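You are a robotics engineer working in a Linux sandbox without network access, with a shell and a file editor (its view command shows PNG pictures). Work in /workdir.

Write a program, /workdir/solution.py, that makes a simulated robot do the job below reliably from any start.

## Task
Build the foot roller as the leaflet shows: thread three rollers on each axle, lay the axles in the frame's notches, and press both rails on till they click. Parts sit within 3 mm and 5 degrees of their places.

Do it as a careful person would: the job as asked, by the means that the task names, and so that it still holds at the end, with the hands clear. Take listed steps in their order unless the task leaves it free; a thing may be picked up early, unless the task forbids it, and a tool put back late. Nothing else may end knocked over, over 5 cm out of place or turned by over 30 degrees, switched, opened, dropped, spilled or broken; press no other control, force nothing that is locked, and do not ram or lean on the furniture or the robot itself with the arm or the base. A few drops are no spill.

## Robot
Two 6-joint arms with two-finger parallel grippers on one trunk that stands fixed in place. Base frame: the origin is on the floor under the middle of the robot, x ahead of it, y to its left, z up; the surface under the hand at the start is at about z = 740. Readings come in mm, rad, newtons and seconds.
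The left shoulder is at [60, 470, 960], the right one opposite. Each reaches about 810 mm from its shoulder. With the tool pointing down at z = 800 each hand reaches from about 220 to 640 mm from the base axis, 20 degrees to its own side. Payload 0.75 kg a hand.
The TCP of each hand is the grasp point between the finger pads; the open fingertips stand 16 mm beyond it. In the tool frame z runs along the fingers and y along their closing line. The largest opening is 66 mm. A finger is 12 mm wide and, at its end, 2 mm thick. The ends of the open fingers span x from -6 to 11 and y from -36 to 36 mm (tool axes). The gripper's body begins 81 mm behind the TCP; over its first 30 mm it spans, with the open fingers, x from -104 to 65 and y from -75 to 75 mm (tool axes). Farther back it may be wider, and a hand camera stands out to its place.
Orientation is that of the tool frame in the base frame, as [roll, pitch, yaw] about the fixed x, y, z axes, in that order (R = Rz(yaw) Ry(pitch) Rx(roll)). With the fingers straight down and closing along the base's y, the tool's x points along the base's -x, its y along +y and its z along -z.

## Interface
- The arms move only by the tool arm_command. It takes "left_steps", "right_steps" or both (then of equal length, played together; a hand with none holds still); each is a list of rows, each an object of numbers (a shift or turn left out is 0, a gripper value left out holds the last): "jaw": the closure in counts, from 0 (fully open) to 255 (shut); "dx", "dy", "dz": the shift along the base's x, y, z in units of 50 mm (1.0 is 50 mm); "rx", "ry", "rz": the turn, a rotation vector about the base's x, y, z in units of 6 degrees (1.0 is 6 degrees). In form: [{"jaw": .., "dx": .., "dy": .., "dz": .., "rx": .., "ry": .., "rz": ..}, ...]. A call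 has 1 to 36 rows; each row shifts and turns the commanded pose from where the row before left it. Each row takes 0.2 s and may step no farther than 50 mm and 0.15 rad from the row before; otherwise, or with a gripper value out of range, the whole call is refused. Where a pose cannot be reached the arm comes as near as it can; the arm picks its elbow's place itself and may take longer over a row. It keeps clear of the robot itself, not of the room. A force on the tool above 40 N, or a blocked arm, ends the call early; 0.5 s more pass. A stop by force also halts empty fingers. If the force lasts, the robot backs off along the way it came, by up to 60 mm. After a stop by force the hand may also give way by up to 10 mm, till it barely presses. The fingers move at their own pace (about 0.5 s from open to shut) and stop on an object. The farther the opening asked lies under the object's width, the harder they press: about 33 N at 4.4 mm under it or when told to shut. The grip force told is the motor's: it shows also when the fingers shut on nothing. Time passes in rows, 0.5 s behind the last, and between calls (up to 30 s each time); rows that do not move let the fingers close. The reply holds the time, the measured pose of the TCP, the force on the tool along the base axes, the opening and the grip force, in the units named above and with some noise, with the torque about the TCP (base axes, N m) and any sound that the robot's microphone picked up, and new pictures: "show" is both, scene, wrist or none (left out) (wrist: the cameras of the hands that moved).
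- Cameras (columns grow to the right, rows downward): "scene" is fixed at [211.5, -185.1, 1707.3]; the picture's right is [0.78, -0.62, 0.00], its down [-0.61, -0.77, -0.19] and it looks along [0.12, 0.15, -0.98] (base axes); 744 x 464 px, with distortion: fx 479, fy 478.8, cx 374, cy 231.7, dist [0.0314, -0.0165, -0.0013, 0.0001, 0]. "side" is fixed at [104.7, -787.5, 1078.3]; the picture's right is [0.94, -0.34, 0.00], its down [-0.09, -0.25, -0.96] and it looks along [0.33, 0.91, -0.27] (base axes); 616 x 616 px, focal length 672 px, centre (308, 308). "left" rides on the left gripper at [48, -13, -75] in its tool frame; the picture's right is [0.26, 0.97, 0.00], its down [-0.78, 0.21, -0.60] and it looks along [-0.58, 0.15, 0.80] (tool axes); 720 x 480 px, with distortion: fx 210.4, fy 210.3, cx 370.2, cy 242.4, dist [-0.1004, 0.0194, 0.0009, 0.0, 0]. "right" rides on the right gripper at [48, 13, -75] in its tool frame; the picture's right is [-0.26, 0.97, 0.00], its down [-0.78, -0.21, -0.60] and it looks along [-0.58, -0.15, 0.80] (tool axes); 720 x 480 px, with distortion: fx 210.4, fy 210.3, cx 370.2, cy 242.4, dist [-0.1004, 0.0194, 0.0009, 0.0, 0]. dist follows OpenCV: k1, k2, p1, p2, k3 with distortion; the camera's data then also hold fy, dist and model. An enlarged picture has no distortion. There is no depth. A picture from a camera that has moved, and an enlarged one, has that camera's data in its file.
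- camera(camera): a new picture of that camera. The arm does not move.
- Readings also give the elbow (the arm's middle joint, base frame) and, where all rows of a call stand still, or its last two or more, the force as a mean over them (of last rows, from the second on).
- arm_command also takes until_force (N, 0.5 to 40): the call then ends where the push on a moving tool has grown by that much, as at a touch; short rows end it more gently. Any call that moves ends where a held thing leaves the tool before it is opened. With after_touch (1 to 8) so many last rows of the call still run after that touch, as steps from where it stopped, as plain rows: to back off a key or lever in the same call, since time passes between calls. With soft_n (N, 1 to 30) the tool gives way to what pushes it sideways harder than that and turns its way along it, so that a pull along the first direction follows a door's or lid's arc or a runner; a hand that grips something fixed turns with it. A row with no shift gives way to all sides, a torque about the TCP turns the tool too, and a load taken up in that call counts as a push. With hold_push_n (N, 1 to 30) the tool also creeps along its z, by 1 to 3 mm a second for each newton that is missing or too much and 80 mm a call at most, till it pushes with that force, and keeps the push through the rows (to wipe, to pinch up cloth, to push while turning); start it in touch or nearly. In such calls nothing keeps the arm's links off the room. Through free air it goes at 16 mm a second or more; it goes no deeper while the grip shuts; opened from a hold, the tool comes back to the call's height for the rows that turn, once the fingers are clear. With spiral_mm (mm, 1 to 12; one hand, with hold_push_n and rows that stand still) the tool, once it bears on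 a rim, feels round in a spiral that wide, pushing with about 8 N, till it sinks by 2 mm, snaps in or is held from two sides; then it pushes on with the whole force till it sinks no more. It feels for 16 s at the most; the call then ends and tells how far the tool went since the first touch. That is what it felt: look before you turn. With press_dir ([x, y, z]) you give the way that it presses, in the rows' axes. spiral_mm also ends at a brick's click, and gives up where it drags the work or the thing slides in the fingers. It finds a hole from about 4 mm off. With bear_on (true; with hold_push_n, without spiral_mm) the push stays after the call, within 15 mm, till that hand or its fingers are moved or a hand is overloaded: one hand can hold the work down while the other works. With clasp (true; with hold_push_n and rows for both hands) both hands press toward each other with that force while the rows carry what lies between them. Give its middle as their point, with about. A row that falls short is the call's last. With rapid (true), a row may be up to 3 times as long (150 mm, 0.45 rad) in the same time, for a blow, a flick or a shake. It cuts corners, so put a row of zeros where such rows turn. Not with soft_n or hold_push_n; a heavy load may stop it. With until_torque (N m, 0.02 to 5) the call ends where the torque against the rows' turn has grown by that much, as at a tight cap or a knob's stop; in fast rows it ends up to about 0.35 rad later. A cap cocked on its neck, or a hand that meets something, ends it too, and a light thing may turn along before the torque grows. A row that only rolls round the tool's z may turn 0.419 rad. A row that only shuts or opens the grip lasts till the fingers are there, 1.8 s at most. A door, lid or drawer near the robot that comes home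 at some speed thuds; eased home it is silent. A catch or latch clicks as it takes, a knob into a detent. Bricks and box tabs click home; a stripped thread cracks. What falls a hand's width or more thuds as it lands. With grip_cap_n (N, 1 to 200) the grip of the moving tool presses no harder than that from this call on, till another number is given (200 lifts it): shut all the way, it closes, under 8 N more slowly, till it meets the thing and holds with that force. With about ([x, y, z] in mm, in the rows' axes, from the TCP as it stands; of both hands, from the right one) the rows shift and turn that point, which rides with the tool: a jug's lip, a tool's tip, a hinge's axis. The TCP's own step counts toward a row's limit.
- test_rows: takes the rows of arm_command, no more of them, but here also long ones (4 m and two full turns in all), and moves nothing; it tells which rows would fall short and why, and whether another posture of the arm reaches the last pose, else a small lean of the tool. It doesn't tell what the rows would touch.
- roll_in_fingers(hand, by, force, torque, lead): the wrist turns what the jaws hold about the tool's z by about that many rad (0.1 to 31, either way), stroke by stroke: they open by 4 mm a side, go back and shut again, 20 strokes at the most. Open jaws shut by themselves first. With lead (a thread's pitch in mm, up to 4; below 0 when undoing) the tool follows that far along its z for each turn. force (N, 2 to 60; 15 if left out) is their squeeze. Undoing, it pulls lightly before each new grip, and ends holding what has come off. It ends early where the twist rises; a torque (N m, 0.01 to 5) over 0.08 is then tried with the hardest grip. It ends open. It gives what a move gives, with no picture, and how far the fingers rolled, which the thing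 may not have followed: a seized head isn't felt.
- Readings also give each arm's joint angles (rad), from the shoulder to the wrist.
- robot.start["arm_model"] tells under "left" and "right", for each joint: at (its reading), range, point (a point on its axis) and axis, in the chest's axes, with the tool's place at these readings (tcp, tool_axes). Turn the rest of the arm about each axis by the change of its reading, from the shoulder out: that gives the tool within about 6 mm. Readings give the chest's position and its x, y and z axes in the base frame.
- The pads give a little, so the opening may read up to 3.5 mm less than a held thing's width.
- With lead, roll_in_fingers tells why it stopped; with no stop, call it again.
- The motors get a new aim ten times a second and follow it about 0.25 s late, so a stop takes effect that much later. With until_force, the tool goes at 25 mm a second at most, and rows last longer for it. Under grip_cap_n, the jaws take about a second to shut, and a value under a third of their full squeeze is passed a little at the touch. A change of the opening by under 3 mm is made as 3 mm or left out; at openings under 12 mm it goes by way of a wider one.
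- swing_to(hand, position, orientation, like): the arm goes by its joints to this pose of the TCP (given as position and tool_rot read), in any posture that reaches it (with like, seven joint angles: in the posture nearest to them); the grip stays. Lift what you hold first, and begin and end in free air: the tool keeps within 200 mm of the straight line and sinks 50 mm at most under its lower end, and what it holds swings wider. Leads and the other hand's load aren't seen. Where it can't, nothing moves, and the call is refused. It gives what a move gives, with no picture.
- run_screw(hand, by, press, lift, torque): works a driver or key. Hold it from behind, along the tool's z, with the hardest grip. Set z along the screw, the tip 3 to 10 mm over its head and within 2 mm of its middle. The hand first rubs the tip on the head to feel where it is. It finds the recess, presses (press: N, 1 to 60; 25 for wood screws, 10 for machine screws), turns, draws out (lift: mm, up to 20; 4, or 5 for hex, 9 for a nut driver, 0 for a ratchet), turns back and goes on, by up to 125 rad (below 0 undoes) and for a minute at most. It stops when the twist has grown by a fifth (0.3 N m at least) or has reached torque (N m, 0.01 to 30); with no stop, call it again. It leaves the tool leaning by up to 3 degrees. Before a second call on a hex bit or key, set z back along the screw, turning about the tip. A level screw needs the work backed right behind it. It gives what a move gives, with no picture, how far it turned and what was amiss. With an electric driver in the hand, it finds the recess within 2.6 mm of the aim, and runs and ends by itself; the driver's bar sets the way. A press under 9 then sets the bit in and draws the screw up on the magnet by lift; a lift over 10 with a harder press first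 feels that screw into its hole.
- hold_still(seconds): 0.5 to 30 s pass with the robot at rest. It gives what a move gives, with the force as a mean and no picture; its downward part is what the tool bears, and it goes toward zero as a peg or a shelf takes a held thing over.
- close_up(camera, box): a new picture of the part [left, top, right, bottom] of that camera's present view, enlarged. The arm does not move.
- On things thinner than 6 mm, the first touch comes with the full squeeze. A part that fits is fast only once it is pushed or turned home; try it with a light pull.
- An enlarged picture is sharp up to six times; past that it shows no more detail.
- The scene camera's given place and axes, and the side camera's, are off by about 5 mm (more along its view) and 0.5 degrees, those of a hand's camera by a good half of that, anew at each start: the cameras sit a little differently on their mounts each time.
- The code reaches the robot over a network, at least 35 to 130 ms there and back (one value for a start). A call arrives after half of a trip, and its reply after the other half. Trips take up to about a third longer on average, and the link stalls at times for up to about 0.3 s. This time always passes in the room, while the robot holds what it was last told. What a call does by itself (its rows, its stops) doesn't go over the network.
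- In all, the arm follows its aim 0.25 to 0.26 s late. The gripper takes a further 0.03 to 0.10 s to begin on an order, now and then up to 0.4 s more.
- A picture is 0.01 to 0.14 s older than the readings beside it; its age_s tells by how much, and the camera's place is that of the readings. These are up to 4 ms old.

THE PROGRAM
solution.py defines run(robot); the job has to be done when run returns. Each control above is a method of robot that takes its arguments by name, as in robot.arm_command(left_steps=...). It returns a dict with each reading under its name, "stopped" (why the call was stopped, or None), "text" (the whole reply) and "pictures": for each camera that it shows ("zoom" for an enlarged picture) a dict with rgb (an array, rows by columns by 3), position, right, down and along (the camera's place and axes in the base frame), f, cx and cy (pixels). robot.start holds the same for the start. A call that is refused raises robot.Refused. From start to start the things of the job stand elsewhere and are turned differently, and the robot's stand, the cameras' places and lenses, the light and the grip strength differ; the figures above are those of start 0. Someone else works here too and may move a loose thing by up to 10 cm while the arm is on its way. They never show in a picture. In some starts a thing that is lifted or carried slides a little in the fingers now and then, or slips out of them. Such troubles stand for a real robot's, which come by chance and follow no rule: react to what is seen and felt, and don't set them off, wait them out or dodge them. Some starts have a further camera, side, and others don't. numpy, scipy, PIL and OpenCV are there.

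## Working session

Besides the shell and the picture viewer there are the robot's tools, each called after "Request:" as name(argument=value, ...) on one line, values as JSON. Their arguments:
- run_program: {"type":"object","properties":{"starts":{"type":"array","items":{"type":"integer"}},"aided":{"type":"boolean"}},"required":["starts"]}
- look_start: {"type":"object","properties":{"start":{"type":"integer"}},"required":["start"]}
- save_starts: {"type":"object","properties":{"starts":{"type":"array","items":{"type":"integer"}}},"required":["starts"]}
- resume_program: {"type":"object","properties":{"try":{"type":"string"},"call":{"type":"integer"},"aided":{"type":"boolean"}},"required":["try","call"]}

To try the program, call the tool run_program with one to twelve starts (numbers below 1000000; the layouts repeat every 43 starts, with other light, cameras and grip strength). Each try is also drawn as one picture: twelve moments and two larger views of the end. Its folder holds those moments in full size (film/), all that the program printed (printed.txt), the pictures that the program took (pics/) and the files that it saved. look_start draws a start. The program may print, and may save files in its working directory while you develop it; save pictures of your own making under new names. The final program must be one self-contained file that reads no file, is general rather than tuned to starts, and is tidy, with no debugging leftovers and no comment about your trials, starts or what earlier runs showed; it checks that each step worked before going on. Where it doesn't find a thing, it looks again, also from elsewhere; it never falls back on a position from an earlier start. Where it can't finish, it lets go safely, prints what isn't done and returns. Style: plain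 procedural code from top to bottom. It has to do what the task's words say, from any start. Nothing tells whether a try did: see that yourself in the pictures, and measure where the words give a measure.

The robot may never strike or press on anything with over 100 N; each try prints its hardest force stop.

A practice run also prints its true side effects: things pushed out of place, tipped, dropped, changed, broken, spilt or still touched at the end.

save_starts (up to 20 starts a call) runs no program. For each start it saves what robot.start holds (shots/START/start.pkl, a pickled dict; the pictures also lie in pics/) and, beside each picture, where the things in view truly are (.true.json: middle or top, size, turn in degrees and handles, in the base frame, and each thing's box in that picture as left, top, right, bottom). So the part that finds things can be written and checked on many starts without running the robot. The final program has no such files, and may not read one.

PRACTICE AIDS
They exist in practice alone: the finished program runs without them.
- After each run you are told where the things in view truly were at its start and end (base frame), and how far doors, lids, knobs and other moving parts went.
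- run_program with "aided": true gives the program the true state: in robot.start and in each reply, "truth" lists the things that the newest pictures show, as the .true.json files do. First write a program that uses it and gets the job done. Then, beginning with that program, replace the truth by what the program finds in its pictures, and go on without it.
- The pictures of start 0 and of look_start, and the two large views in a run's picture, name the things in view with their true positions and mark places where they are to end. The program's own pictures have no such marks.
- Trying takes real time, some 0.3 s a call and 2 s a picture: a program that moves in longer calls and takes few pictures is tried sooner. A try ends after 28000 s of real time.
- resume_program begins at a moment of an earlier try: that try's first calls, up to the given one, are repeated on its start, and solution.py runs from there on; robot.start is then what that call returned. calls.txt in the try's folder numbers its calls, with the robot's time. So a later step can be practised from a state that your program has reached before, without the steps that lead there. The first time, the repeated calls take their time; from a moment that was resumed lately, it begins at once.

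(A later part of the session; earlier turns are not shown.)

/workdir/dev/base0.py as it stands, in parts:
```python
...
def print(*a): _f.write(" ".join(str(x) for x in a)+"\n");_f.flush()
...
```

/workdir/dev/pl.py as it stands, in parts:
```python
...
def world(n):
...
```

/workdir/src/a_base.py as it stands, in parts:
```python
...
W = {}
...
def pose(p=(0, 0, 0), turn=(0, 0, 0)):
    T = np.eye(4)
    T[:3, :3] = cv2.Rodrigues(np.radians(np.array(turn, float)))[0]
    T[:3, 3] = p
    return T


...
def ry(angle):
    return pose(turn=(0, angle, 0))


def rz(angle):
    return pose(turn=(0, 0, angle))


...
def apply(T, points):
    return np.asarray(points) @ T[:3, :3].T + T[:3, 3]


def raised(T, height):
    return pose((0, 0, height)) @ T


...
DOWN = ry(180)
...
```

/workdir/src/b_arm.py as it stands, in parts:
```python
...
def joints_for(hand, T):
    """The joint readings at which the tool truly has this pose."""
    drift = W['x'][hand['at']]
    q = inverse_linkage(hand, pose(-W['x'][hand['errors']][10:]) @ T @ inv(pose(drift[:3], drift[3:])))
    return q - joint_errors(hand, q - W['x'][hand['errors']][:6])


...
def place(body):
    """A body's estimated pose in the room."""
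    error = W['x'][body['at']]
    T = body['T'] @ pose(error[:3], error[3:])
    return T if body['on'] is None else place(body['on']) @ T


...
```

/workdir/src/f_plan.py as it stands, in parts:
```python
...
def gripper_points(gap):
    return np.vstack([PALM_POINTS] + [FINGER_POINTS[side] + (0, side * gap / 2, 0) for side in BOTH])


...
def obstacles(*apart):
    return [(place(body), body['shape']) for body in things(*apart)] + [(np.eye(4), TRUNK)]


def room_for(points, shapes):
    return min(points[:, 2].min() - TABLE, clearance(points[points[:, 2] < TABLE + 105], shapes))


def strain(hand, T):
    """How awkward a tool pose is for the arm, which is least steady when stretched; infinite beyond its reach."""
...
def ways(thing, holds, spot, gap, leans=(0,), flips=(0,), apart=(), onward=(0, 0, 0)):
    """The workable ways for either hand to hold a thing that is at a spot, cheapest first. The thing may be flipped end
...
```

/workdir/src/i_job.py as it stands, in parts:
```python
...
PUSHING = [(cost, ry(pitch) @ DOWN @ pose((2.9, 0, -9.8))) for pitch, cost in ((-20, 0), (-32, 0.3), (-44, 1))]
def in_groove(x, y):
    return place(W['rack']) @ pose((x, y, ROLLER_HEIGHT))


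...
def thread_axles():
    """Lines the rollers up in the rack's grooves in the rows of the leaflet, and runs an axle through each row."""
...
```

```bash
cd /workdir && cat src/d_move.py src/e_look.py src/h_act.py
```

```text
# ---------------------------------------------------------------- moving

FRICTION = np.array([2.2, 6.5, 3, 2, 3, 2]) * 1e-3
FRICTION_BY_LOAD = 1e-3
SAG = np.array([0, 3, 3, 10, 10, 0]) * 1e-3


def listen(reply):
    W['clicks'] += any(word in str(reply.get('heard')) for word in ('snap', 'click'))
    return reply


def take_readings(reply):
    """Follows the arms. The farther one has moved, the less its last drift tells about its present one."""
    for hand in W['hands']:
        q = read_joints(reply, hand)
        change = np.abs(q - hand['q']).max()
        keep = np.exp(-change / 0.5) * (0.9 if change > 0.001 else 1)
        at = hand['at']
        W['x'][at] *= keep
        W['P'][at, :] *= keep
        W['P'][:, at] *= keep
        loosen(hand, DRIFT * np.sqrt(1 - keep ** 2))
        hand.update(q=q, gap=reply[hand['name'] + '_finger_gap'])
        hand['force'] = np.array(reply[hand['name'] + '_ft_force'])  # DEV
    set_arms()
    W['photos'].clear()
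    dev_held(reply)  # DEV


def command(hand, rows, **options):
    """Plays rows, and checks that the arm was not stopped and that nothing has left the fingers."""
    reply = listen(W['robot'].arm_command(**{hand['name'] + '_steps': rows}, **options))
    take_readings(reply)
    if reply['stopped']:
        start_afresh(hand)
    for holder in W['hands']:
        thing = holder['held']
        if thing and holder['gap'] < thing['width'] - 5:
            holder.update(held=None, load=0.0)
            lose(thing)
            set_gap(holder, thing['width'] + 10)
            raise Trouble(f"the {thing['name']} slipped out of the fingers")
    if reply['stopped']:
        raise Trouble(reply['stopped'])


def jaw(gap):
    return {'jaw': int(np.clip(round((66.1 - gap) * 255 / 66.1), 0, 255))}


def set_gap(hand, gap):
    """Opens the fingers that wide, or shuts them for a gap of 0."""
    command(hand, [jaw(gap), {}])


def give(hand, q, way):
    """How far the joints rest from their command after moving that way: by friction, and sagging under the weight."""
    torques = weight_torques(hand, q)
    return way * (FRICTION + FRICTION_BY_LOAD * np.abs(torques)) - SAG * torques


def start_afresh(hand):
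    """At the start and after a stop, the commanded pose is the measured one."""
    hand.update(aim=linkage(hand, hand['q'])[0], rest=hand['q'], way=np.zeros(6), lead=-give(hand, hand['q'], 0))


def drive(hand, path, gap=None, **options):
    """Leads the joints through these readings, making up for their give, and learns from where they come to rest."""
    rows, before, way, T = [], hand['rest'], hand['way'], hand['aim']
    for q in path:
        moving = np.abs(q - before) > 0.0006
        way, before = np.where(moving, np.sign(q - before), way), np.where(moving, q, before)
        ahead = linkage(hand, before + hand['lead'] + give(hand, q, way))[0]
        step = np.r_[(ahead - T)[:3, 3] / 50, twist(ahead @ inv(T))[3:] / 6]
        parts = int(max(np.linalg.norm(step[:3]), np.linalg.norm(step[3:]) / 1.4)) + 1
        rows += [dict(zip(('dx', 'dy', 'dz', 'rx', 'ry', 'rz'), (step / parts).tolist()))] * parts
        T = ahead
    rows.append({})
    if gap is not None:
        rows[0] = dict(rows[0], **jaw(gap))
    dev_drive(hand, path, T, way, len(rows))  # DEV
    hand['aim'] = T
    for first in range(0, len(rows), 36):
        command(hand, rows[first:first + 36], **options)
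    hand.update(way=way, rest=hand['q'], lead=hand['lead'] + 0.7 * np.clip(before - hand['q'], -0.04, 0.04))
    dev_driven(hand)  # DEV


def bearing(hand, point):
    return np.degrees(np.arctan2(*(point - hand['shoulder'])[1::-1]))


def attitude(hand, T):
    """A tool pose as the wrist's place on the plan, the tool's height, its turn, its sideways lean and its forward lean."""
    M, wrist = (T @ DOWN)[:3, :3], backed(T, hand['wrist'])[:3, 3]
    turn, lean, pitch = np.degrees([np.arctan2(-M[0, 1], M[1, 1]), np.arcsin(M[2, 1]), np.arctan2(-M[2, 0], M[2, 2])])
    ahead = bearing(hand, wrist)
    return np.r_[wrist[:2], T[2, 3], ahead + wrapped(turn - ahead), lean, pitch]


def tool_pose(hand, a):
    R = rz(a[3]) @ rx(a[4]) @ ry(a[5]) @ DOWN
    return pose(a[:3] + hand['wrist'] * R[:3, 2] * (1, 1, 0)) @ R


def move(hand, goal, speed=150, **options):
    """Takes the tool to a pose, starting and ending gently. The wrist goes straight, and a held thing stays level."""
    a, b = attitude(hand, place(hand)), attitude(hand, goal)
    length = max(np.linalg.norm((b - a)[:3]), 4 * np.linalg.norm((b - a)[3:]))
    count = int(length / (0.2 * speed) + np.sqrt(length) / 4) + 1
    shares = np.arange(1, count + 1) / count
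    shares = 0.3 * shares + 0.35 * (1 - np.cos(np.pi * shares))
    drive(hand, [joints_for(hand, tool_pose(hand, a + share * (b - a))) for share in shares], **options)
    if np.linalg.norm((place(hand) - goal)[:3, 3]) > 30:
        start_afresh(hand)
        raise Trouble(f"the {hand['name']} hand did not get where it was sent")


def settle(hand, goal, within=1.0, tries=5):
    """Corrects the tool's pose till it is near enough; its height matters less than its place on the plan."""
    for number in range(tries):
        error = np.r_[(goal - place(hand))[:3, 3], twist(inv(place(hand)) @ goal)[3:]]
        if np.linalg.norm(error * (1, 1, 0.5, 1.2, 1.2, 1.2)) <= within:
            break
        if number > 1 and np.linalg.norm(error[:3]) > 7:
            raise Trouble(f"something is in the way of the {hand['name']} hand")
        drive(hand, [joints_for(hand, goal)])


TRAVEL_HEIGHT = TABLE + 118


def travel(hand, goal, speed=200, **options):
    """Goes to a pose above everything on the table, rising first if need be."""
    here = place(hand)
    if np.linalg.norm(attitude(hand, goal) - attitude(hand, here)) > 30:
        if here[2, 3] < TRAVEL_HEIGHT - 20:
            move(hand, raised(here, TRAVEL_HEIGHT - here[2, 3]), speed)
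        if goal[2, 3] < TRAVEL_HEIGHT - 20:
            move(hand, raised(goal, TRAVEL_HEIGHT - goal[2, 3]), speed, **options)
    move(hand, goal, speed, **options)


def other(hand):
    return W['hands'][hand is W['hands'][0]]


def park(hand):
    """Takes a hand out of the other's way and out of the scene camera's view."""
    pitch = attitude(hand, place(hand))[5] if hand['held'] else 0
    rest = tool_pose(hand, np.r_[hand['shoulder'] + (215, 60 * hand['sense'], -10), 0, 0, pitch])
    hand['watching'] = False
    if np.linalg.norm((place(hand) - rest)[:3, 3]) > 30:
        travel(hand, rest)


# ---------------------------------------------------------------- looking

def photo(camera, focus=None, radius=0):
    """A picture since the arms last moved, enlarged round a point of the room if one is given and in view."""
    name, lens, corners = camera['name'], camera['lens'], ()
    local = None if focus is None else apply(inv(place(camera)), focus)
    if local is not None and in_picture(lens, local):
        size = np.array(lens['rgb'].shape[1::-1])
        half = size * max(radius * lens['f'] / np.linalg.norm(local) / size[1], 1 / 12)
        if half[1] < 0.45 * size[1]:
            centre = np.clip(project(lens, local), half, size - half)
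            corners = tuple(np.r_[centre - half, centre + half].round().astype(int).tolist())
    if (name, corners) not in W['photos']:
        reply = W['robot'].close_up(camera=name, box=list(corners)) if corners else W['robot'].camera(camera=name)
        picture = listen(reply)['pictures']['zoom' if corners else name]
        W['photos'][name, corners] = dict(picture, features=cv2.GaussianBlur(features(picture['rgb']), (0, 0), 0.7))
    return W['photos'][name, corners]


def likeness(tally):
    """The share of outline points that lie on an edge; with few points it tends to a half."""
    shown, matched = np.reshape(tally, (-1, 2)).sum(0)
    return (matched + 3) / (shown + 6)


def look(camera, focus=None, radius=0, retries=0):
    """Updates the filter from a new picture, leaving out the bodies whose outline is not where it should be.
    A poor fit may be tried again from other starting values."""
    picture = photo(camera, focus, radius)
    bodies = [body for body in W['bodies'] if not body['lost'] and any(part['kind'] != UNKNOWN for part in body['shape'])]
    result = fit(picture, camera, bodies)
    for start in np.random.default_rng(0).normal(size=(retries, len(W['x']))):
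        if min(map(likeness, result['tally'])) < 0.42:
            result = max(result, fit(picture, camera, bodies, start), key=lambda option: likeness(option['tally']))
    dev_after(picture, camera, bodies, *result['tally'].T)  # DEV
    for body, tally in zip(bodies, result['tally']):
        body['tally'] = tally
    sound = [body for body in bodies if likeness(body['tally']) > 0.3]
    if len(sound) < len(bodies):
        result = fit(picture, camera, sound)
    W['P'] = result['P']
    adopt(result['x'])


def astray(thing):
    """Whether the last picture showed something else where the thing should be."""
    return likeness([body['tally'] for body in riders(thing)]) < 0.36


def confirm(thing):
    if astray(thing) and thing['on'] not in W['hands']:
        lose(thing)
        raise Trouble(f"the {thing['name']} is no longer where it was")


# ---------------------------------------------------------------- handling things

def take_post(hand, T):
    """Brings the free hand's camera to where it sees a thing with this pose from the side."""
    busy, point, options = other(hand), T[:3, 3], []
    blockers = (gripper_shapes(place(busy), 60) + gripper_shapes(raised(place(busy), -55), 60)
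                + [(np.eye(4), arm_links(busy))])
    for side, height, distance in itertools.product(range(-75, 76, 25), (22, 32, 45), (220, 290, 370, 460)):
        sight = rz(bearing(hand, point) + side) @ ry(height)
        post = pose(point) @ sight @ pose((-distance, 0, 0)) @ ry(20) @ TOOL @ pose(-hand['camera']['T'][:3, 3])
        cost = strain(hand, post) + distance / 200 + height / 40 + 3 * (sight[:3, 0] @ T[:3, 0]) ** 2
        options.append(dict(cost=cost, post=post))
    for option in cheapest(options) * (hand['held'] is None):
        points = apply(option['post'], gripper_points(66))
        if option['cost'] < np.inf and points[:, 2].min() > TABLE + 75 and clearance(points, blockers, 50) >= 50:
            log('  post', attitude(hand, option['post']), '%.1f' % option['cost'])  # DEV
            travel(hand, option['post'], gap=66)
            hand['watching'] = True
            return


def look_round(hand, thing, retries=0):
    """Looks at a thing with the watching hand, from above and with this hand."""
    if other(hand)['watching']:
        look(other(hand)['camera'], place(thing)[:3, 3], 90, retries)
    look(W['scene'], place(thing)[:3, 3], 130, retries)
    look(hand['camera'], retries=retries)


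def look_at_held(hand, slide=2):
    """Finds the held thing anew, as it may have slid between the pads, and its rollers along it."""
    thing = hand['held']
    for spread, retries in ((slide, 0), (6, 8)):
        loosen(thing, (spread, 0, spread, 0, spread, 0))
        for rider in riders(thing):
            loosen(rider, (spread / 3, 0, 0, 0, 0, 0))
        look_round(hand, thing, retries)
        dev_truth(thing)  # DEV
        if not astray(thing):
            return


def in_hand(hand, T):
    """The tool pose that gives the held thing this pose."""
    return T @ inv(between(hand, hand['held']))


def grasp(hand, thing, side, grip):
    """Goes in by stages, looking at each, and shuts the fingers on the thing, from the side that is given as a roll."""
    for distance, within in ((24, 1.5), (0, 1.0)):
        look(hand['camera'])
        if astray(thing) and thing['on'] in W['hands']:
            loosen(thing, (6, 0, 6, 0, 6, 0))
            look(hand['camera'], retries=12)
        confirm(thing)
        spot = level(place(thing)) @ side
        move(hand, backed(spot @ grip, distance), 80)
        settle(hand, backed(spot @ grip, distance), within)
    miss, opening = (grip @ between(hand, thing))[:3, 3], hand['gap']
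    set_gap(hand, 0)
    log('  grasp', hand['name'], thing['name'], 'miss', miss, 'gap', hand['gap'])  # DEV
    if abs(hand['gap'] + 1.2 - thing['width']) > 3.5:
        if thing['on'] not in W['hands']:
            lose(thing)
        set_gap(hand, opening)
        raise Trouble(f"the {thing['name']} did not come between the fingers")
    put(thing, inv(grip) @ pose(miss * (1, 0, 1)), (2, 0.4, 1.5, 0.05, 1.5, 0.7), hand)
    hand.update(held=thing, grip=grip, load=thing['load'])


def let_go(hand, gap, distance=50):
    """Opens the fingers and draws the hand back."""
    hand.update(held=None, load=0.0)
    set_gap(hand, gap)
    move(hand, backed(place(hand), distance), 100)


def take_hold(thing, way):
    hand = way['hand']
    park(other(hand))
    travel(hand, backed(way['tool'], 60), gap=way['gap'])
    doubt_place(thing)
    grasp(hand, thing, way['side'], way['grip'])


def hand_over(thing, plan):
    """Passes the held thing on in the air. Its poses for the two hands differ only by a roll."""
    giver, taker, grip = plan['take']['hand'], plan['put']['hand'], plan['put']['grip']
    gap = thing['width'] + 22
    park(taker)
    travel(giver, in_hand(giver, plan['given']), 120)
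    look_at_held(giver)
    settle(giver, in_hand(giver, plan['given']), 3)
    side = inv(level(place(thing))) @ place(thing) @ inv(plan['given']) @ plan['taken']
    travel(taker, backed(level(place(thing)) @ side @ grip, 140), gap=gap)
    move(taker, backed(level(place(thing)) @ side @ grip, 70))
    loosen(thing, (1, 0, 1, 0, 1, 0))
    grasp(taker, thing, side, grip)
    let_go(giver, gap, 70)
    look(giver['camera'])
    move(giver, backed(place(giver), 60))
    park(giver)


def fetch(thing, plan):
    """Gets a thing into the hand that is to put it down."""
    if plan['cost'] == np.inf:
        raise Trouble(f"the {thing['name']} cannot be brought to its place")
    dev_plan(thing, plan)  # DEV
    hand = plan['take']['hand']
    if hand['held'] is None:
        take_hold(thing, plan['take'])
        W['cleared'].append(level(place(thing)))
        move(hand, raised(place(hand), 55), 80)
    if 'given' in plan:
        hand_over(thing, plan)
    park(other(plan['put']['hand']))
    return plan['put']['hand']


def bring_over(hand, goal, watched=True):
    """Carries the held thing to above goal(), its pose to be."""
    travel(hand, in_hand(hand, raised(goal(), 55)), 150)
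    if watched:
        take_post(other(hand), goal())
    look_at_held(hand)


def hover(hand, goal, height):
    """Holds the thing that high over goal(), looks and corrects."""
    move(hand, in_hand(hand, raised(goal(), height)), 80)
    settle(hand, in_hand(hand, raised(goal(), height)), 1.5)
    look_at_held(hand, 0.7)
    settle(hand, in_hand(hand, raised(goal(), height)), 0.8)
    log('  over', height, twist(inv(raised(goal(), height)) @ place(hand['held'])))  # DEV


def stand_back():
    """Draws the empty hands out of whatever they are in, and parks both."""
    for hand in sorted(W['hands'], key=lambda hand: hand['held'] is not None):
        if hand['held'] is None and place(hand)[2, 3] < TRAVEL_HEIGHT + 40 and not hand['watching']:
            move(hand, backed(place(hand), 50), 80)
        park(hand)


def set_down(hand):
    """Lowers a held thing till it touches, at a place from which something was taken, and lets go of it."""
    thing = hand['held']
    points, shapes = np.vstack([points for _, points in corners_of(thing)]), obstacles()
    spots = [raised(T, 12) for T in W['cleared'] if room_for(apply(raised(T, 12), points), shapes) > 2]
    options = [way for spot in spots for way in ways(thing, [(0, hand['grip'])], spot, thing['width'] + 10, (0, 25, -25), EITHER_WAY)]
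    for way in cheapest(way for way in options if way['hand'] is hand)[:1]:
        travel(hand, way['tool'], 120)
    take_readings(W['robot'].arm_command(**{hand['name'] + '_steps': [{'dz': -0.15}] * 36}, until_force=8))
    start_afresh(hand)
    put(thing, place(thing), np.ones(6))
    let_go(hand, thing['width'] + 10)
```

```bash
cd /workdir && cat src/g_find.py; cat dev/pl.py; cat dev/hooks.py; cat st.sh; cat dev/ed.py
```

```text
# ---------------------------------------------------------------- finding things

GROOVES, GROOVE_START, GROOVE_END = (-70, 0, 70), -120, 115
IN_GROOVE = (1.5, 0.2, 0.2, 0.01, 0.2, 0.2)
WORK_AREA = (np.array([400, 0, TABLE]), 480)
PLAN_SIZE, PLAN_HEIGHT = 440, TABLE + 22
TINT_SPREADS = np.array([(0.05, 0.05, 0.13), (0.09, 0.1, 0.12), (0.1, 0.1, 0.08), (0.25, 0.12, 0.15),
                         (0.18, 0.18, 0.15), (0.07, 0.08, 0.1), (0.05, 0.06, 0.16), (0.01, 0.01, 0.01)])
LOOKOUTS = ((60, 220, 0, 0, -10), (60, 150, 50, 0, 0), (90, 150, -50, 15, -15), (80, 130, 0, -20, -10))


def corners_of(body):
    """The parts of a body and its riders as (kind, corners in the body's axes), the highest last."""
    parts = [(part['kind'], apply(between(body, rider), part['ends'].reshape(-1, 3)))
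             for rider in riders(body) for part in rider['shape']]
    return sorted(parts, key=lambda part: part[1][:, 2].max())


def draw(canvas, pixels, value):
    cv2.fillConvexPoly(canvas, cv2.convexHull((16 * pixels).astype(np.int32)), value, shift=4)


def along_ray(eye, points, height):
    """Where the lines of sight to the points pass a height."""
    return eye + (points - eye) * (height - eye[2]) / (points[..., 2:] - eye[2])


def plan_view(picture, camera, centre, reach):
    """The picture laid out on a level square, with the mat, the greenest large thing, as its colour standard.
    Gives how well each place has each colour, which places known things explain, and the brightness."""
    C, ticks = place(camera), np.linspace(-reach, reach, PLAN_SIZE)
    local = apply(inv(C), np.dstack([*np.meshgrid(centre[0] + ticks, centre[1] + ticks), np.full((PLAN_SIZE,) * 2, PLAN_HEIGHT)]))
    shown = in_picture(picture, local)
    plan = cv2.remap(picture['features'], np.where(shown[..., None], project(picture, local), 0).astype(np.float32), None, cv2.INTER_LINEAR)
    green = cv2.blur(-plan[..., 0] - plan[..., 1], (7, 7))
    low, high = np.percentile(green[shown], (78, 90))
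    plan += TINTS[0] - np.median(plan[shown & (green >= low) & (green <= high)], 0)
    odds = np.exp(-0.5 * (((plan[:, :, None] - TINTS) / TINT_SPREADS) ** 2).sum(-1))
    shares = (odds / (odds.max(-1, keepdims=True) + 0.03) * shown[..., None]).transpose(2, 0, 1).astype(np.float32)
    explained = np.zeros((len(KINDS), PLAN_SIZE, PLAN_SIZE), np.uint8)
    for body in things():
        for part in body['shape']:
            points = along_ray(C[:3, 3], apply(place(body), part['ends'].reshape(-1, 3)), PLAN_HEIGHT)
            draw(explained[part['kind']], (points[:, :2] - centre[:2] + reach) / (ticks[1] - ticks[0]), 1 + (body is not W['rack']))
    return shares, explained, plan[..., 2]


def ribs(brightness, turn, pitch):
    """How clearly each place has the stripes of a ribbed roller that lies in this direction."""
    rows, columns = np.indices(brightness.shape) * pitch
    phase = 2 * np.pi / RIB_PITCH * (columns * np.cos(np.radians(turn)) + rows * np.sin(np.radians(turn)))
    relief = np.tanh((brightness - cv2.GaussianBlur(brightness, (0, 0), 2.5 / pitch)) / 0.008)
    strength = np.hypot(*(cv2.GaussianBlur(np.float32(relief * wave(phase)), (0, 0), 5 / pitch) for wave in (np.sin, np.cos)))
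    return np.clip((strength - 0.1) / 0.2, 0, 1)


def sightings(thing, picture, camera, centre, reach):
    """Where the plan view looks most like the thing seen from above, as (score, point, turn), the best first."""
    shares, explained, brightness = plan_view(picture, camera, centre, reach)
    parts, pitch, found = corners_of(thing), 2 * reach / (PLAN_SIZE - 1), []
    corners = np.vstack([points for _, points in parts])
    margin = 3 + 0.3 * np.ptp(corners[:, 2])
    half = int((np.linalg.norm(corners[:, :2], axis=1).max() + margin + 8) / pitch)
    for turn in range(-90, 90, 4 if half * pitch > 70 else 10):
        drawing = np.zeros((2 * half + 1,) * 2, np.uint8)
        for kind, points in parts:
            draw(drawing, apply(rz(turn), points)[:, :2] / pitch + half, kind)
        outside = cv2.distanceTransform(np.uint8(drawing == 0), cv2.DIST_L2, 3) * pitch
        ring, score = (outside > margin) & (outside < margin + 7), 0
        for kind in np.unique(drawing)[1:]:
            evidence = shares[kind] * (explained[kind] == 0)
            if KINDS[kind] == 'wood' and thing['name'] in ('ribbed', 'axle'):
                evidence = np.maximum(0.8 * evidence, shares[kind] * (explained[kind] < 2) * ribs(brightness, turn, pitch))
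            inside = drawing == kind
            kernel = (inside - ring * inside.sum() / ring.sum()) / np.count_nonzero(drawing)
            score += cv2.filter2D(evidence, -1, kernel.astype(np.float32), borderType=cv2.BORDER_CONSTANT)
        _, best, _, pixel = cv2.minMaxLoc(score)
        found.append((best, np.r_[centre[:2] - reach + pitch * np.array(pixel), PLAN_HEIGHT], turn))
    distinct = []
    for option in sorted(found, key=lambda option: -option[0]):
        if all(np.linalg.norm(option[1] - point) > 20 or abs(wrapped(option[2] - turn, 180)) > 25 for _, point, turn in distinct):
            distinct.append(option)
    return [option for option in distinct[:4] if option[0] > max(0.3, 0.75 * distinct[0][0])]


def come_to_rest(thing, eye, point, turn):
    """Puts a thing that was seen at a point into the groove there, or else on the highest things under its two halves."""
    parts = [points for _, points in corners_of(thing)]
    (_, _, low), (length, _, high) = np.vstack(parts).min(0), np.vstack(parts).max(0)
    if low < -10:
        T = inv(place(W['rack'])) @ pose(along_ray(eye, point, TABLE + ROLLER_HEIGHT)) @ rz(turn)
        for y in GROOVES:
            if abs(T[1, 3] - y) + abs(T[1, 0]) * (length - ROLLER_LENGTH / 2) < 12 and GROOVE_START < T[0, 3] < GROOVE_END:
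                return put(thing, pose((T[0, 3], y, ROLLER_HEIGHT)), (2.5,) + IN_GROOVE[1:], W['rack'])
    xs = np.linspace(0.1, 1, 16) * (length - (5 if thing.get('row') else 15))
    belly = np.array([min([0] + [points[:, 2].min() for points in parts if x < points[:, 0].max()]) for x in xs])
    below = [] if thing['name'] in ('rack', 'stand', 'frame') else obstacles()[:-1]
    height = -min(low, 0)
    for _ in range(3):
        T = pose((*along_ray(eye, point, TABLE + height + (low + high) / 2)[:2], TABLE)) @ rz(turn)
        hits = first_hits(T[:3, 3] + (0, 0, 10000), apply(T, np.outer(np.r_[xs, -xs], (1, 0, 0))), below)[0]
        ahead, behind = 10000 * (1 - np.minimum(hits, 1)).reshape(2, -1) - belly
        slopes = (ahead - behind[:, None]) / (xs + xs[:, None])
        heights = ahead - slopes * xs
        height, slope = heights.max(), slopes.flat[heights.argmax()]
    doubt = 0.3 + 0.07 * (height + min(low, 0))
    put(thing, raised(T, height) @ ry(-np.degrees(np.arctan(slope))), (6, 6, doubt, 0.05, 0.4 * doubt, 200 / length))


def doubt_place(thing):
    """One picture can mislead, most of all about where the ends of a long thing are."""
    loosen(thing, (2, 0.3, 0.1, 0, 0, 0.3) if thing['on'] else (3, 1, 0.3, 0, 0.1, 0.6))


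def search(thing, camera, centre, reach):
    """Looks for a lost thing in one picture: first by its colours, then by its outline."""
    picture, group, options = photo(camera, centre, reach), riders(thing), []
    eye = place(camera)[:3, 3]
    for score, point, turn in sightings(thing, picture, camera, centre, reach):
        come_to_rest(thing, eye, point, turn)
        for body in group:
            body['lost'] = False
        result = fit(picture, camera, group + things(thing))
        options.append(dict(result, score=score, match=likeness(result['tally'][:len(group)]), T=thing['T'], on=thing['on']))
        for body in group:
            body['lost'] = True
    dev_search(thing, camera, reach, options)  # DEV
    best = max(options, key=lambda option: option['score'] + option['match'], default=None)
    if best is None or best['match'] < 0.4 or best['score'] + best['match'] < 0.95:
        return False
    thing.update(T=best['T'], on=best['on'])
    W['P'] = best['P']
    adopt(best['x'])
    for body, tally in zip(group, best['tally']):
        body.update(lost=False, tally=tally)
    doubt_place(thing)
    return True


def look_over(hand, point, lookout):
    """Brings a hand's camera over a point of the table."""
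    back, height, turn, lean, pitch = lookout
    line = pose((*point[:2], TABLE + height)) @ rz(bearing(hand, point))
    options = [line @ pose((-back - more, 0, 0)) @ ry(pitch) @ rx(lean) @ rz(turn) @ DOWN for more in range(-90, 400, 15)]
    park(other(hand))
    travel(hand, options[int(np.argmin([strain(hand, T) + abs(number - 6) / 4 for number, T in enumerate(options)]))], gap=66)


def find(thing):
    """Looks for a lost thing near its last place and all over the table, from above and then from the hands."""
    last = place(thing)[:3, 3]
    areas = [(last, 165)] * (thing['name'] in ('axle', *ROLLERS)) + [WORK_AREA]
    if any(search(thing, W['scene'], *area) for area in areas):
        return True
    for hand in sorted(W['hands'], key=lambda hand: np.linalg.norm(hand['shoulder'] - last)):
        for point in (last, hand['shoulder'] * (1, 0.4, 1) + (300, 0, 0)) * (hand['held'] is None):
            look_over(hand, point, LOOKOUTS[0])
            found = search(thing, hand['camera'], point, 260) or any(search(thing, W['scene'], *area) for area in areas)
            if found:
                park(hand)
                return True
        park(hand)
    return False


def find_lost():
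    """Finds all that has been lost from sight. An axle that cannot be found with its rollers has shed them."""
    for thing in W['bodies']:
        if thing['lost'] and not (thing['on'] and thing['on']['lost']) and not find(thing):
            if thing.get('row'):
                for roller in riders(thing):
                    lose(roller)
                thing.update(BARE_AXLE)
            raise Trouble(f"the {thing['name']} cannot be found")


def add_lost(name, shape, near, **more):
    body = add_body(name, shape, pose(near), np.ones(6), **more)
    body['lost'] = True
    return body


def survey():
    """Finds the rack, the frame, the stand and the rails, and then the rollers and axles on their holders."""
    if 'rack' not in W:
        middle = WORK_AREA[0]
        W.update(rack=add_lost('rack', RACK, middle), frame=add_lost('frame', FRAME, middle, width=16, load=0),
                 stand=add_lost('stand', STAND, middle), rails=[add_lost('rail', RAIL, middle, width=16, load=0.03) for _ in BOTH])
    find_lost()
    if 'rollers' not in W:
        W['rollers'] = [add_lost(kind, ROLLERS[kind], place(W['rack'])[:3, 3], width=ROLLER_WIDTH, load=0.03)
                        for kind in sorted(sum(ROWS, ()), key=lambda kind: kind == 'ribbed')]
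        W['axles'] = [add_lost('axle', AXLE, place(W['stand'])[:3, 3], **BARE_AXLE) for _ in ROWS]
        find_lost()


def calibrate():
    """Each hand looks at the parts from several sides, which shows the errors of its joints and camera."""
    for hand in W['hands']:
        holder = min((W['rack'], W['stand']), key=lambda body: np.linalg.norm(place(body)[:3, 3] - hand['shoulder']))
        point = (0.65 * place(holder) + 0.35 * place(W['frame']))[:3, 3]
        if not hand['calibrated']:
            for lookout in LOOKOUTS:
                look_over(hand, point, lookout)
                look(hand['camera'], retries=8)
            hand['calibrated'] = True
            dev_errors(hand)  # DEV
            park(hand)
exec(open('dev/lib.py').read())
OUT=[]
def log(*a):
    if a[0]=='DRAG': OUT.append('DRAG%s(%.0f,%.1f)'%(a[1][:2].round().astype(int),a[2],a[3]))
def nothing(*a,**k): pass
dev_ckpt=dev_truth=dev_plan=park=travel=look=look_round=confirm=settle=loosen=start_afresh=nothing
def world(n):
    set_up(fake(n));T=truth(n)
    get=lambda k:[t for t in T if t['name']==k]
    for h in W['hands']: h['force']=0
    flat=np.ones(6);f=get('roller frame')[0];sm=get('smooth roller')[0]['centre'];o=np.array([sm[0]-508,sm[1]-225,0])
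    W['frame']=add_body('frame',FRAME,pose(f['centre'][:2]+[TABLE],(0,0,f['yaw'])),flat,width=16,load=0)
    W['rack']=add_body('rack',RACK,pose(o+[430,155,TABLE]),flat);W['stand']=add_body('stand',STAND,pose(o+[420,-270,TABLE]),flat)
    W['rails']=[add_body('rail',RAIL,pose(t['centre'][:2]+[TABLE],(0,0,t['yaw'])),flat,width=16,load=.03) for t in get('keeper rail')]
    W['axles']=[add_body('axle',AXLE,pose(o+[420,y,762]),flat,**BARE_AXLE) for y in (-231,-271,-307)]
    K=dict(r='ribbed',k='knobbly',s='smooth')
    W['rollers']=[add_body(K[k],ROLLERS[K[k]],pose((x,y,28)),flat,W['rack'],width=40,load=.03) for (y,x),k in zip(itertools.product(GROOVES,(-78,0,78)),'rkkkkrrrs')]
def fetch(thing,plan):
    OUT.append('%s:%s%.0f'%(thing['name'][:2],plan['take']['hand']['name'][0]+(plan['put']['hand']['name'][0] if 'given' in plan else ''),plan['cost']) if plan['cost']<np.inf else thing['name']+':INF')
    if plan['cost']==np.inf: raise Trouble()
    h=plan['put']['hand'];put(thing,inv(plan['put']['grip']),np.ones(6),h);h['T']=plan['put']['tool'];h['held']=thing;return h
def take_hold(thing,way):
    h=way['hand'];h['T']=way['tool'];put(thing,between(h,thing),np.ones(6),h)
def move(hand,goal,*a,**k): hand['T']=goal
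def let_go(hand,*a): hand['held']=None
bring_over=hover=look_at_held=check_seat=nothing
def push_along(y,start,end,pushed):
    o=ways(None, PUSHING, in_groove(start, y), 0, apart=pushed, onward=(in_groove(end, y) - in_groove(start, y))[:3, 3])
    OUT.append('p%.0f'%o[0]['cost']);return o[0]['hand'],end
def press(rail,side):
    o=ways(rail, PRESSING, on_wall(side)@pose((0,0,21)), 0);OUT.append('P%.0f/%.0f'%(o[0]['cost'],np.degrees(np.arccos(min(1,-o[0]['grip'][2,2])))));rail['home']=True
for n in map(int,sys.argv[1:]):
    OUT.clear();world(n);t=time.time()
    try: thread_axles();OUT.append('|');lay_axles();OUT.append('|');fit_rails()
    except Trouble: pass
    print(n,' '.join(o for o in OUT if o not in('p1','p2')),'%.0fs'%(time.time()-t),flush=True)


# ---- dev hooks
import pickle, time, traceback, copy
np.set_printoptions(precision=1, suppress=True, linewidth=200)
_out = open('out.txt', 'w')
DEV = dict(n=0, calls=0, truth=[], save=True, drives=[], troubles=0, max_troubles=7, aided=False, t0=time.process_time())
def log(*a):
    _out.write('%3d ' % DEV['calls'] + ' '.join(' '.join(str(x).split()) for x in a) + '\n'); _out.flush()
class Spy:
    def __init__(s, robot):
        s.robot = robot; s.start = robot.start; s.Refused = robot.Refused; DEV['aided'] = 'truth' in robot.start
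    def __getattr__(s, k):
        def f(**a):
            r = getattr(s.robot, k)(**a); DEV['calls'] += 1; DEV['truth'] = r.get('truth') or []
            if r.get('stopped'): log('STOP', r['stopped'])
            if r.get('heard'): log('HEARD', r['heard'])
            return r
        return f
def dev_draw(picture, name):
    o, m, e, z = W['last']; s = 1.5
    im = cv2.resize(cv2.convertScaleAbs(picture['rgb'][..., ::-1], alpha=1.3), None, fx=s, fy=s, interpolation=cv2.INTER_CUBIC)
    for u, h in zip(o['pixels'], m): cv2.circle(im, tuple(int(v) for v in ((u + .5) * s - .5) * 16), 18, (0, 255, 0) if h else (0, 0, 255), -1, cv2.LINE_AA, 4)
    cv2.imwrite(name, im, [1, 80])
def dev_after(picture, camera, bodies, shown, matched):
    DEV['n'] += 1
    log('  look', DEV['n'], camera['name'], 'f%d' % picture['f'], ' '.join('%s%s:%d/%d' % ('*' * any(rides_on(b, h) for h in W['hands']), b['name'][:3], m, s) for b, s, m in zip(bodies, shown, matched) if s > 0))
    if DEV['save'] and shown.sum(): dev_draw(picture, 'look%03d.jpg' % DEV['n'])
def dev_search(thing, camera, reach, options):
    log('  search', thing['name'], camera['name'], reach, ' '.join('%.2f/%.2f@%s' % (o['score'], o['match'], np.r_[o['T'][:3, 3], heading(o['T'])].round()) for o in options))
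def dev_errors(hand):
    log('errors', hand['name'], np.degrees(W['x'][hand['errors']][:6]), 1e3 * W['x'][hand['errors']][6:10], W['x'][hand['errors']][10:], W['x'][hand['camera']['at']])
TRUE_NAME = {'frame': 'roller frame', 'rail': 'keeper rail', 'axle': 'roller axle', 'ribbed': 'ribbed roller', 'knobbly': 'knobbly roller', 'smooth': 'smooth roller'}
def dev_truth(*bodies):
    if not DEV['aided']: return
    if not DEV['truth']: W['robot'].camera(camera='scene')
    for b in bodies:
        T = place(b); p = apply(T, (0, 0, {'frame': 26, 'rail': 7}.get(b['name'], 0)))
        c = [t for t in DEV['truth'] if t['name'] == TRUE_NAME[b['name']]]
        if c:
            t = min(c, key=lambda t: np.linalg.norm(t['centre'] - p))
            log('  TRUE', b['name'], t['centre'], t['yaw'], t['tilt'], 'est-true', p - t['centre'], 'hd %.1f pitch %.1f' % (heading(T), np.degrees(np.arcsin(T[2, 0]))))
        else: log('  TRUE', b['name'], 'not in view', p)
def dev_plan(thing, plan):
    d = lambda w, T: str(w['hand']['name']) + str(attitude(w['hand'], T @ w['grip']).round()) + ' off %.0f' % (w['grip'] @ [4, 0, 8, 1])[0]
    log('PLAN', thing['name'], 'cost %.1f' % plan['cost'], 'take', d(plan['take'], level(place(thing)) @ plan['take'].get('side', np.eye(4))), 'put', d(plan['put'], plan['put']['tool'] @ inv(plan['put']['grip'])), *(('give', d(plan['take'], plan['given']), d(plan['put'], plan['taken'])) if 'given' in plan else ()))
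def dev_held(reply): pass
def dev_drive(hand, path, T, way, rows):
    DEV['drives'].append(dict(n=DEV['calls'] + 1, hand=hand['name'], q0=hand['q'], aim0=inverse_linkage(hand, hand['aim']), path=np.array(path), aim=inverse_linkage(hand, T), way=way, rows=rows, load=hand['load'], tau=weight_torques(hand, path[-1])))
def dev_driven(hand):
    DEV['drives'][-1].update(q=hand['q'], force=hand['force'])
def dev_ckpt(name):
    log('CKPT', name, 'cpu %.0f' % (time.process_time() - DEV['t0']))
    if not DEV.get('shown'):
        DEV['shown'] = 1; dev_truth(*[b for b in W['bodies'] if b['name'] in TRUE_NAME])
    pickle.dump(({k: ({} if k == 'photos' else v) for k, v in W.items() if k not in ('robot', 'last')}, DEV['calls'], DEV['n']), open('ck_%s_%d.pkl' % (name, DEV['calls']), 'wb'))
def dev_resume(robot, path):
    w, DEV['calls'], DEV['n'] = pickle.load(open(path, 'rb')); W.clear(); W.update(w, robot=robot)
class Enough(BaseException): pass
def dev_trouble(trouble):
    log('TROUBLE', trouble, '|', ' < '.join(f.name for f in traceback.extract_tb(trouble.__traceback__)[:0:-1]))
    if not isinstance(trouble, Trouble): log(traceback.format_exc())
    dev_ckpt('trouble'); DEV['troubles'] += 1
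    if DEV['troubles'] >= DEV['max_troubles']: raise Enough()
def main(robot):
    set_up(robot); work()
def run(robot):
    try: main(Spy(robot))
    except Enough: print('enough')
    except Exception: log(traceback.format_exc()); print(traceback.format_exc()[-300:])
    log('END cpu %.0f' % (time.process_time() - DEV['t0']))
    pickle.dump(DEV['drives'], open('drives.pkl', 'wb'))
#!/bin/bash
# summary of the runs with this number
for d in /workdir/runs/$1_start*; do echo "== $(basename $d): $(tail -1 $d/out.txt)"; grep -E "${2:-TROUBLE|STOP|HEARD|DRAG|Traceback}" $d/out.txt | cut -c1-${3:-170} | head -${4:-14}; done
def sub(p,a,b,n=1):
    p='/workdir/src/'+p;s=open(p).read();assert s.count(a)>=1 and (n==0 or s.count(a)==n),(p,s.count(a),a);open(p,'w').write(s.replace(a,b))
def redo(p,name,text):
    import re
    p='/workdir/src/'+p;s=open(p).read();m=re.search(r'^def %s\(.*?(?=\n\n\n|\n\Z)'%name,s,re.S|re.M);assert m,name
    t=text.strip('\n');open(p,'w').write(s[:m.start()]+t+s[m.end()+(0 if t else 3):])
```

```bash
cd /workdir && python3 tab.py | head -50 | cut -c1-150; cat > dev/q3.py <<'E'
exec(open('dev/pl.py').read().split("for n in map")[0])
def push_along(y,start,end,pushed):
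    print('push',y,start,end, place(W['rack'])[:3,3])
    pts=gripper_points(0);sh=obstacles(None,*pushed)
    for h in W['hands']:
      for pitch in (10,0,-10,-20,-32,-44):
       for fl in (0,180):
        T=in_groove(start,y)@ry(pitch)@rz(fl)@DOWN@pose((2.9,0,-9.8))
        print(h['name'],pitch,fl,'%.1f %.1f %.1f room %.1f'%(strain(h,T),strain(h,raised(T,80)),strain(h,pose((end-start,0,0))@T),room_for(apply(T,pts),sh)),joints_for(h,T).round(2)) if h['name']=='left' else 0
    o=ways(None, PUSHING, in_groove(start, y), 0, apart=pushed, onward=(in_groove(end, y) - in_groove(start, y))[:3, 3])
    return o[0]['hand'],end
import io,contextlib
for n in (3,9):
    world(n);b=io.StringIO()
    try:
        with contextlib.redirect_stdout(b): thread_axles()
    except Exception as e: print(n,'\n'.join(b.getvalue().split('\n')[-14:]))
E
python3 dev/q3.py
```

```text
0 [508,225,768] rkkkkrrrs F [([440,-75],-93)] R [([236,-214],-84),([303,-134],85)] A [420,-231] L []  True [212,-185,1707] 479
1 [508,225,768] rkkkkrrrs F [([465,-80],-90)] R [([286,-113],-99),([349,-174],85)] A [420,-231] L [[689,-50]]  True [407,-95,1727] 451
2 [558,275,768] rkkkkrrrs F [([509,-47],-99)] R [([288,53],-87),([377,-54],-86)] A [470,-181] L [] {'star knob'} True [661,95,1683] 593
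3 [458,175,768] rkkkkrrrs F [([399,-149],-90)] R [([251,-390],128),([231,-173],-108)] A [370,-281] L [[625,-129]]  True [-48,-156,1696] 617
4 [558,325,768] rkkkkrrrs F [([501,26],-92)] R [([302,136],-97),([367,14],-78)] A [470,-131] L []  True [213,-122,1692] 490
5 [558,325,768] rkkkkrrrs F [([503,19],-89)] R [([335,-26],95),([384,47],87)] A [470,-131] L []  True [255,-42,1715] 617
6 [558,275,768] rkkkkrrrs F [([522,-44],-91)] R [([292,15],94),([380,-81],-78)] A [470,-181] L []  True [228,-173,1691] 487
7 [558,275,768] rkkkkrrrs F [([500,-43],-90)] R [([316,302],77),([363,-100],85)] A [470,-181] L []  True [637,-160,1708] 510
8 [558,275,768] rkkkkrrrs F [([516,-48],-92)] R [([326,11],-87),([386,-41],-90)] A [470,-181] L []  True [89,-266,2008] 617
9 [608,375,768] rkkkkrrrs F [([561,61],-88)] R [([354,49],-100),([408,0],88)] A [520,-81] L [] {'star knob'} True [518,-8,1722] 506
10 [558,175,768] rkkkkrrrs F [([521,-116],-90)] R [([366,-129],115),([333,-288],37)] A [470,-281] L []  True [632,-102,1697] 566
11 [508,225,768] rkkkkrrrs F [([465,-80],-90)] R [([263,-219],-113),([375,43],180)] A [420,-231] L []  True [528,228,1661] 520
12 [608,375,768] rkkkkrrrs F [([553,53],-98)] R [([376,-4],108),([359,313],-96)] A [520,-81] L []  True [140,-89,2034] 617
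13 [558,275,768] rkkkkrrrs F [([497,-47],-88)] R [([309,-48],-76),([373,-28],-90)] A [470,-181] L []  True [258,-197,1692] 479
14 [608,225,768] rkkkkrrrs F [([556,-72],-91)] R [([351,198],-105),([406,-99],-93)] A [520,-231] L []  True [643,-34,1730] 566
15 [608,225,768] rkkkkrrrs F [([560,-85],-102)] R [([329,-141],99),([403,-120],-95)] A [520,-231] L [] {'cover plate'} True [144,340,1876] 617
16 [508,225,768] rkkkkrrrs F [([455,-96],-100)] R [([277,-144],86),([324,-78],-89)] A [420,-231] L []  True [75,-101,1682] 582
17 [508,225,768] rkkkkrrrs F [([461,-96],-91)] R [([258,136],107),([276,-79],-74)] A [420,-231] L []  True [161,-264,1679] 497
18 [558,275,768] rkkkkrrrs F [([494,-40],-87)] R [([306,110],107),([372,-30],-88)] A [470,-181] L [] {'star knob'} True [221,-165,1692] 489
19 [458,175,768] rkkkkrrrs F [([414,-123],-87)] R [([212,-184],92),([268,-119],-87)] A [370,-281] L [[622,-65]]  True [148,-78,1724] 576
20 [558,275,768] rkkkkrrrs F [([499,-16],-93)] R [([329,-179],90),([383,-37],-91)] A [470,-181] L [] {'star knob'} True [646,-151,1669] 486
21 [558,275,768] rkkkkrrrs F [([517,-25],-91)] R [([289,190],91),([340,-133],100)] A [470,-181] L []  True [103,-99,1673] 572
22 [558,325,768] rkkkkrrrs F [([518,9],-89)] R [([306,175],-72),([341,-25],-49)] A [470,-131] L [] {'star knob'} True [244,-116,1703] 482
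23 [508,225,768] rkkkkrrrs F [([461,-101],2)] R [([237,-37],92),([327,-69],-92)] A [420,-231] L []  True [47,-375,1994] 617
24 [558,275,768] rkkkkrrrs F [([499,-26],-86)] R [([306,16],80),([362,-21],-93)] A [470,-181] L []  True [234,-157,1701] 577
25 [558,225,768] rkkkkrrrs F [([511,-85],-94)] R [([605,-352],-109),([330,-152],76)] A [470,-231] L [] {'cover plate'} True [606,88,2008] 617
26 [508,225,768] rkkkkrrrs F [([465,-80],-90)] R [([255,4],80),([318,-149],-91)] A [420,-231] L [[675,-66]]  True [649,12,1672] 553
27 [558,275,768] rkkkkrrrs F [([522,-38],-91)] R [([286,240],104),([348,-50],60)] A [470,-181] L []  True [241,-127,1721] 617
28 [608,225,768] rkkkkrrrs F [([566,-68],-93)] R [([352,87],-105),([360,-230],101)] A [520,-231] L []  True [265,-274,1670] 472
29 [558,275,768] rkkkkrrrs F [([491,-36],-100)] R [([312,112],110),([387,-291],-9)] A [470,-181] L []  True [236,-54,1723] 617
30 [558,275,768] rkkkkrrrs F [([531,-33],-93)] R [([306,46],83),([348,-171],53)] A [470,-181] L [] {'star knob'} True [563,52,1714] 476
31 [558,275,768] rkkkkrrrs F [([518,-42],-87)] R [([315,-89],-80),([305,172],97)] A [470,-181] L []  True [112,-94,1676] 588
32 [608,325,768] rkkkkrrrs F [([534,19],-177)] R [([373,-116],-86),([327,-25],91)] A [520,-131] L []  True [224,277,1672] 561
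33 [508,225,768] rkkkkrrrs F [([454,-69],-91)] R [([252,-138],-84),([321,-107],-89)] A [420,-231] L []  True [204,-102,1717] 536
34 [558,275,768] rkkkkrrrs F [([475,-38],-101)] R [([331,-66],-91),([270,69],83)] A [470,-181] L []  True [144,-154,1672] 498
35 [558,275,768] rkkkkrrrs F [([509,-36],-90)] R [([315,32],-100),([527,-293],-160)] A [470,-181] L []  True [437,-138,1792] 512
36 [608,375,768] rkkkkrrrs F [([561,75],-89)] R [([358,84],-106),([421,85],-91)] A [520,-81] L []  True [307,-110,1689] 571
37 [608,175,768] rkkkkrrrs F [([565,-96],0)] R [([360,103],106),([402,-125],-101)] A [520,-281] L [] {'pulley wheel'} True [86,292,1868] 521
38 [558,275,768] rkkkkrrrs F [([516,-47],-91)] R [([352,313],90),([350,-33],-92)] A [470,-181] L [] {'star knob'} True [519,-69,1756] 463
39 [558,225,768] rkkkkrrrs F [([525,-91],-90)] R [([302,-16],-82),([376,-75],-73)] A [470,-231] L [] {'star knob'} True [565,-214,1693] 470
40 [508,225,768] rkkkkrrrs F [([463,-83],-95)] R [([249,-196],-90),([301,-106],-95)] A [420,-231] L [[670,-42]]  True [451,133,1711] 456
41 [558,275,768] rkkkkrrrs F [([504,-44],-177)] R [([326,81],-90),([375,-54],-90)] A [470,-181] L [] {'star knob'} True [238,-223,1682] 571
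42 [558,275,768] rkkkkrrrs F [([482,-34],176)] R [([348,-119],-88),([269,111],-94)] A [470,-181] L [] {'star knob'} True [606,49,1704] 565
43 [508,225,768] rkkkkrrrs F [([440,-75],-93)] R [([236,-214],-84),([303,-134],85)] A [420,-231] L []  True [-48,-101,2012] 617
44 [508,225,768] rkkkkrrrs F [([465,-80],-90)] R [([286,-113],-99),([349,-174],85)] A [420,-231] L [] {'star knob'} True [458,11,1723] 512
45 [558,275,768] rkkkkrrrs F [([509,-47],-99)] R [([288,53],-87),([377,-54],-86)] A [470,-181] L []  True [338,-141,1715] 490
3 push -70 -119.0 -62.0 [380. 105. 740.]
left 10 0 0.4 0.4 0.4 room 10.0 [1.08 0.73 1.43 0.18 1.07 0.98]
left 10 180 0.6 0.6 0.7 room 10.0 [ 1.07  0.74  1.41  0.17  1.07 -2.17]
left 0 0 0.4 0.4 0.4 room 10.0 [ 1.14  0.68  1.52 -0.    0.94  1.14]
left 0 180 0.5 0.5 0.6 room 10.0 [ 1.13  0.69  1.51  0.    0.95 -2.01]
left -10 0 0.5 0.4 0.5 room 10.0 [ 1.21  0.65  1.59 -0.22  0.85  1.36]
left -10 180 0.5 0.5 0.6 room 10.0 [ 1.2   0.66  1.58 -0.22  0.85 -1.8 ]
left -20 0 0.7 0.7 0.7 room -7.9 [ 1.29  0.65  1.65 -0.47  0.8   1.61]
left -20 180 0.7 0.7 0.7 room -14.7 [ 1.28  0.65  1.64 -0.47  0.81 -1.54]
left -32 0 1.1 1.1 1.1 room -20.7 [ 1.37  0.67  1.69 -0.78  0.83  1.93]
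left -32 180 1.0 1.0 1.0 room -43.8 [ 1.36  0.67  1.69 -0.78  0.83 -1.23]
left -44 0 1.7 1.6 1.7 room -37.0 [ 1.45  0.72  1.71 -1.04  0.92  2.2 ]
left -44 180 1.5 1.5 1.5 room -66.6 [ 1.44  0.72  1.71 -1.04  0.92 -0.95]

9 push 70 -119.0 -22.0 [530. 305. 740.]
left 10 0 0.3 0.3 0.3 room 10.0 [0.24 0.49 1.91 0.05 0.91 0.21]
left 10 180 inf inf inf room 10.0 [ 0.24  0.51  1.89  0.05  0.92 -2.94]
left 0 0 0.2 0.2 0.2 room 10.0 [ 0.27  0.41  2.06 -0.    0.67  0.27]
left 0 180 inf inf inf room 10.0 [ 0.26  0.42  2.04  0.    0.69 -2.88]
left -10 0 0.4 0.3 0.3 room 10.0 [ 0.3   0.34  2.2  -0.12  0.43  0.4 ]
left -10 180 1.1 1.3 inf room 10.0 [ 0.29  0.35  2.18 -0.12  0.44 -2.75]
left -20 0 inf 0.6 0.7 room 10.0 [ 0.33  0.31  2.33 -0.59  0.2   0.89]
left -20 180 inf 1.0 1.2 room 10.0 [ 0.33  0.31  2.31 -0.54  0.21 -2.3 ]
left -32 0 inf inf inf room 8.6 [ 0.38  0.32  2.46 -2.28  0.26  2.62]
left -32 180 inf 1.7 inf room 10.0 [ 0.37  0.32  2.45 -2.22  0.25 -0.58]
left -44 0 inf inf inf room 7.3 [ 0.44  0.4   2.56 -2.61  0.62  3.02]
left -44 180 inf inf inf room 10.0 [ 0.43  0.39  2.55 -2.6   0.59 -0.15]
```

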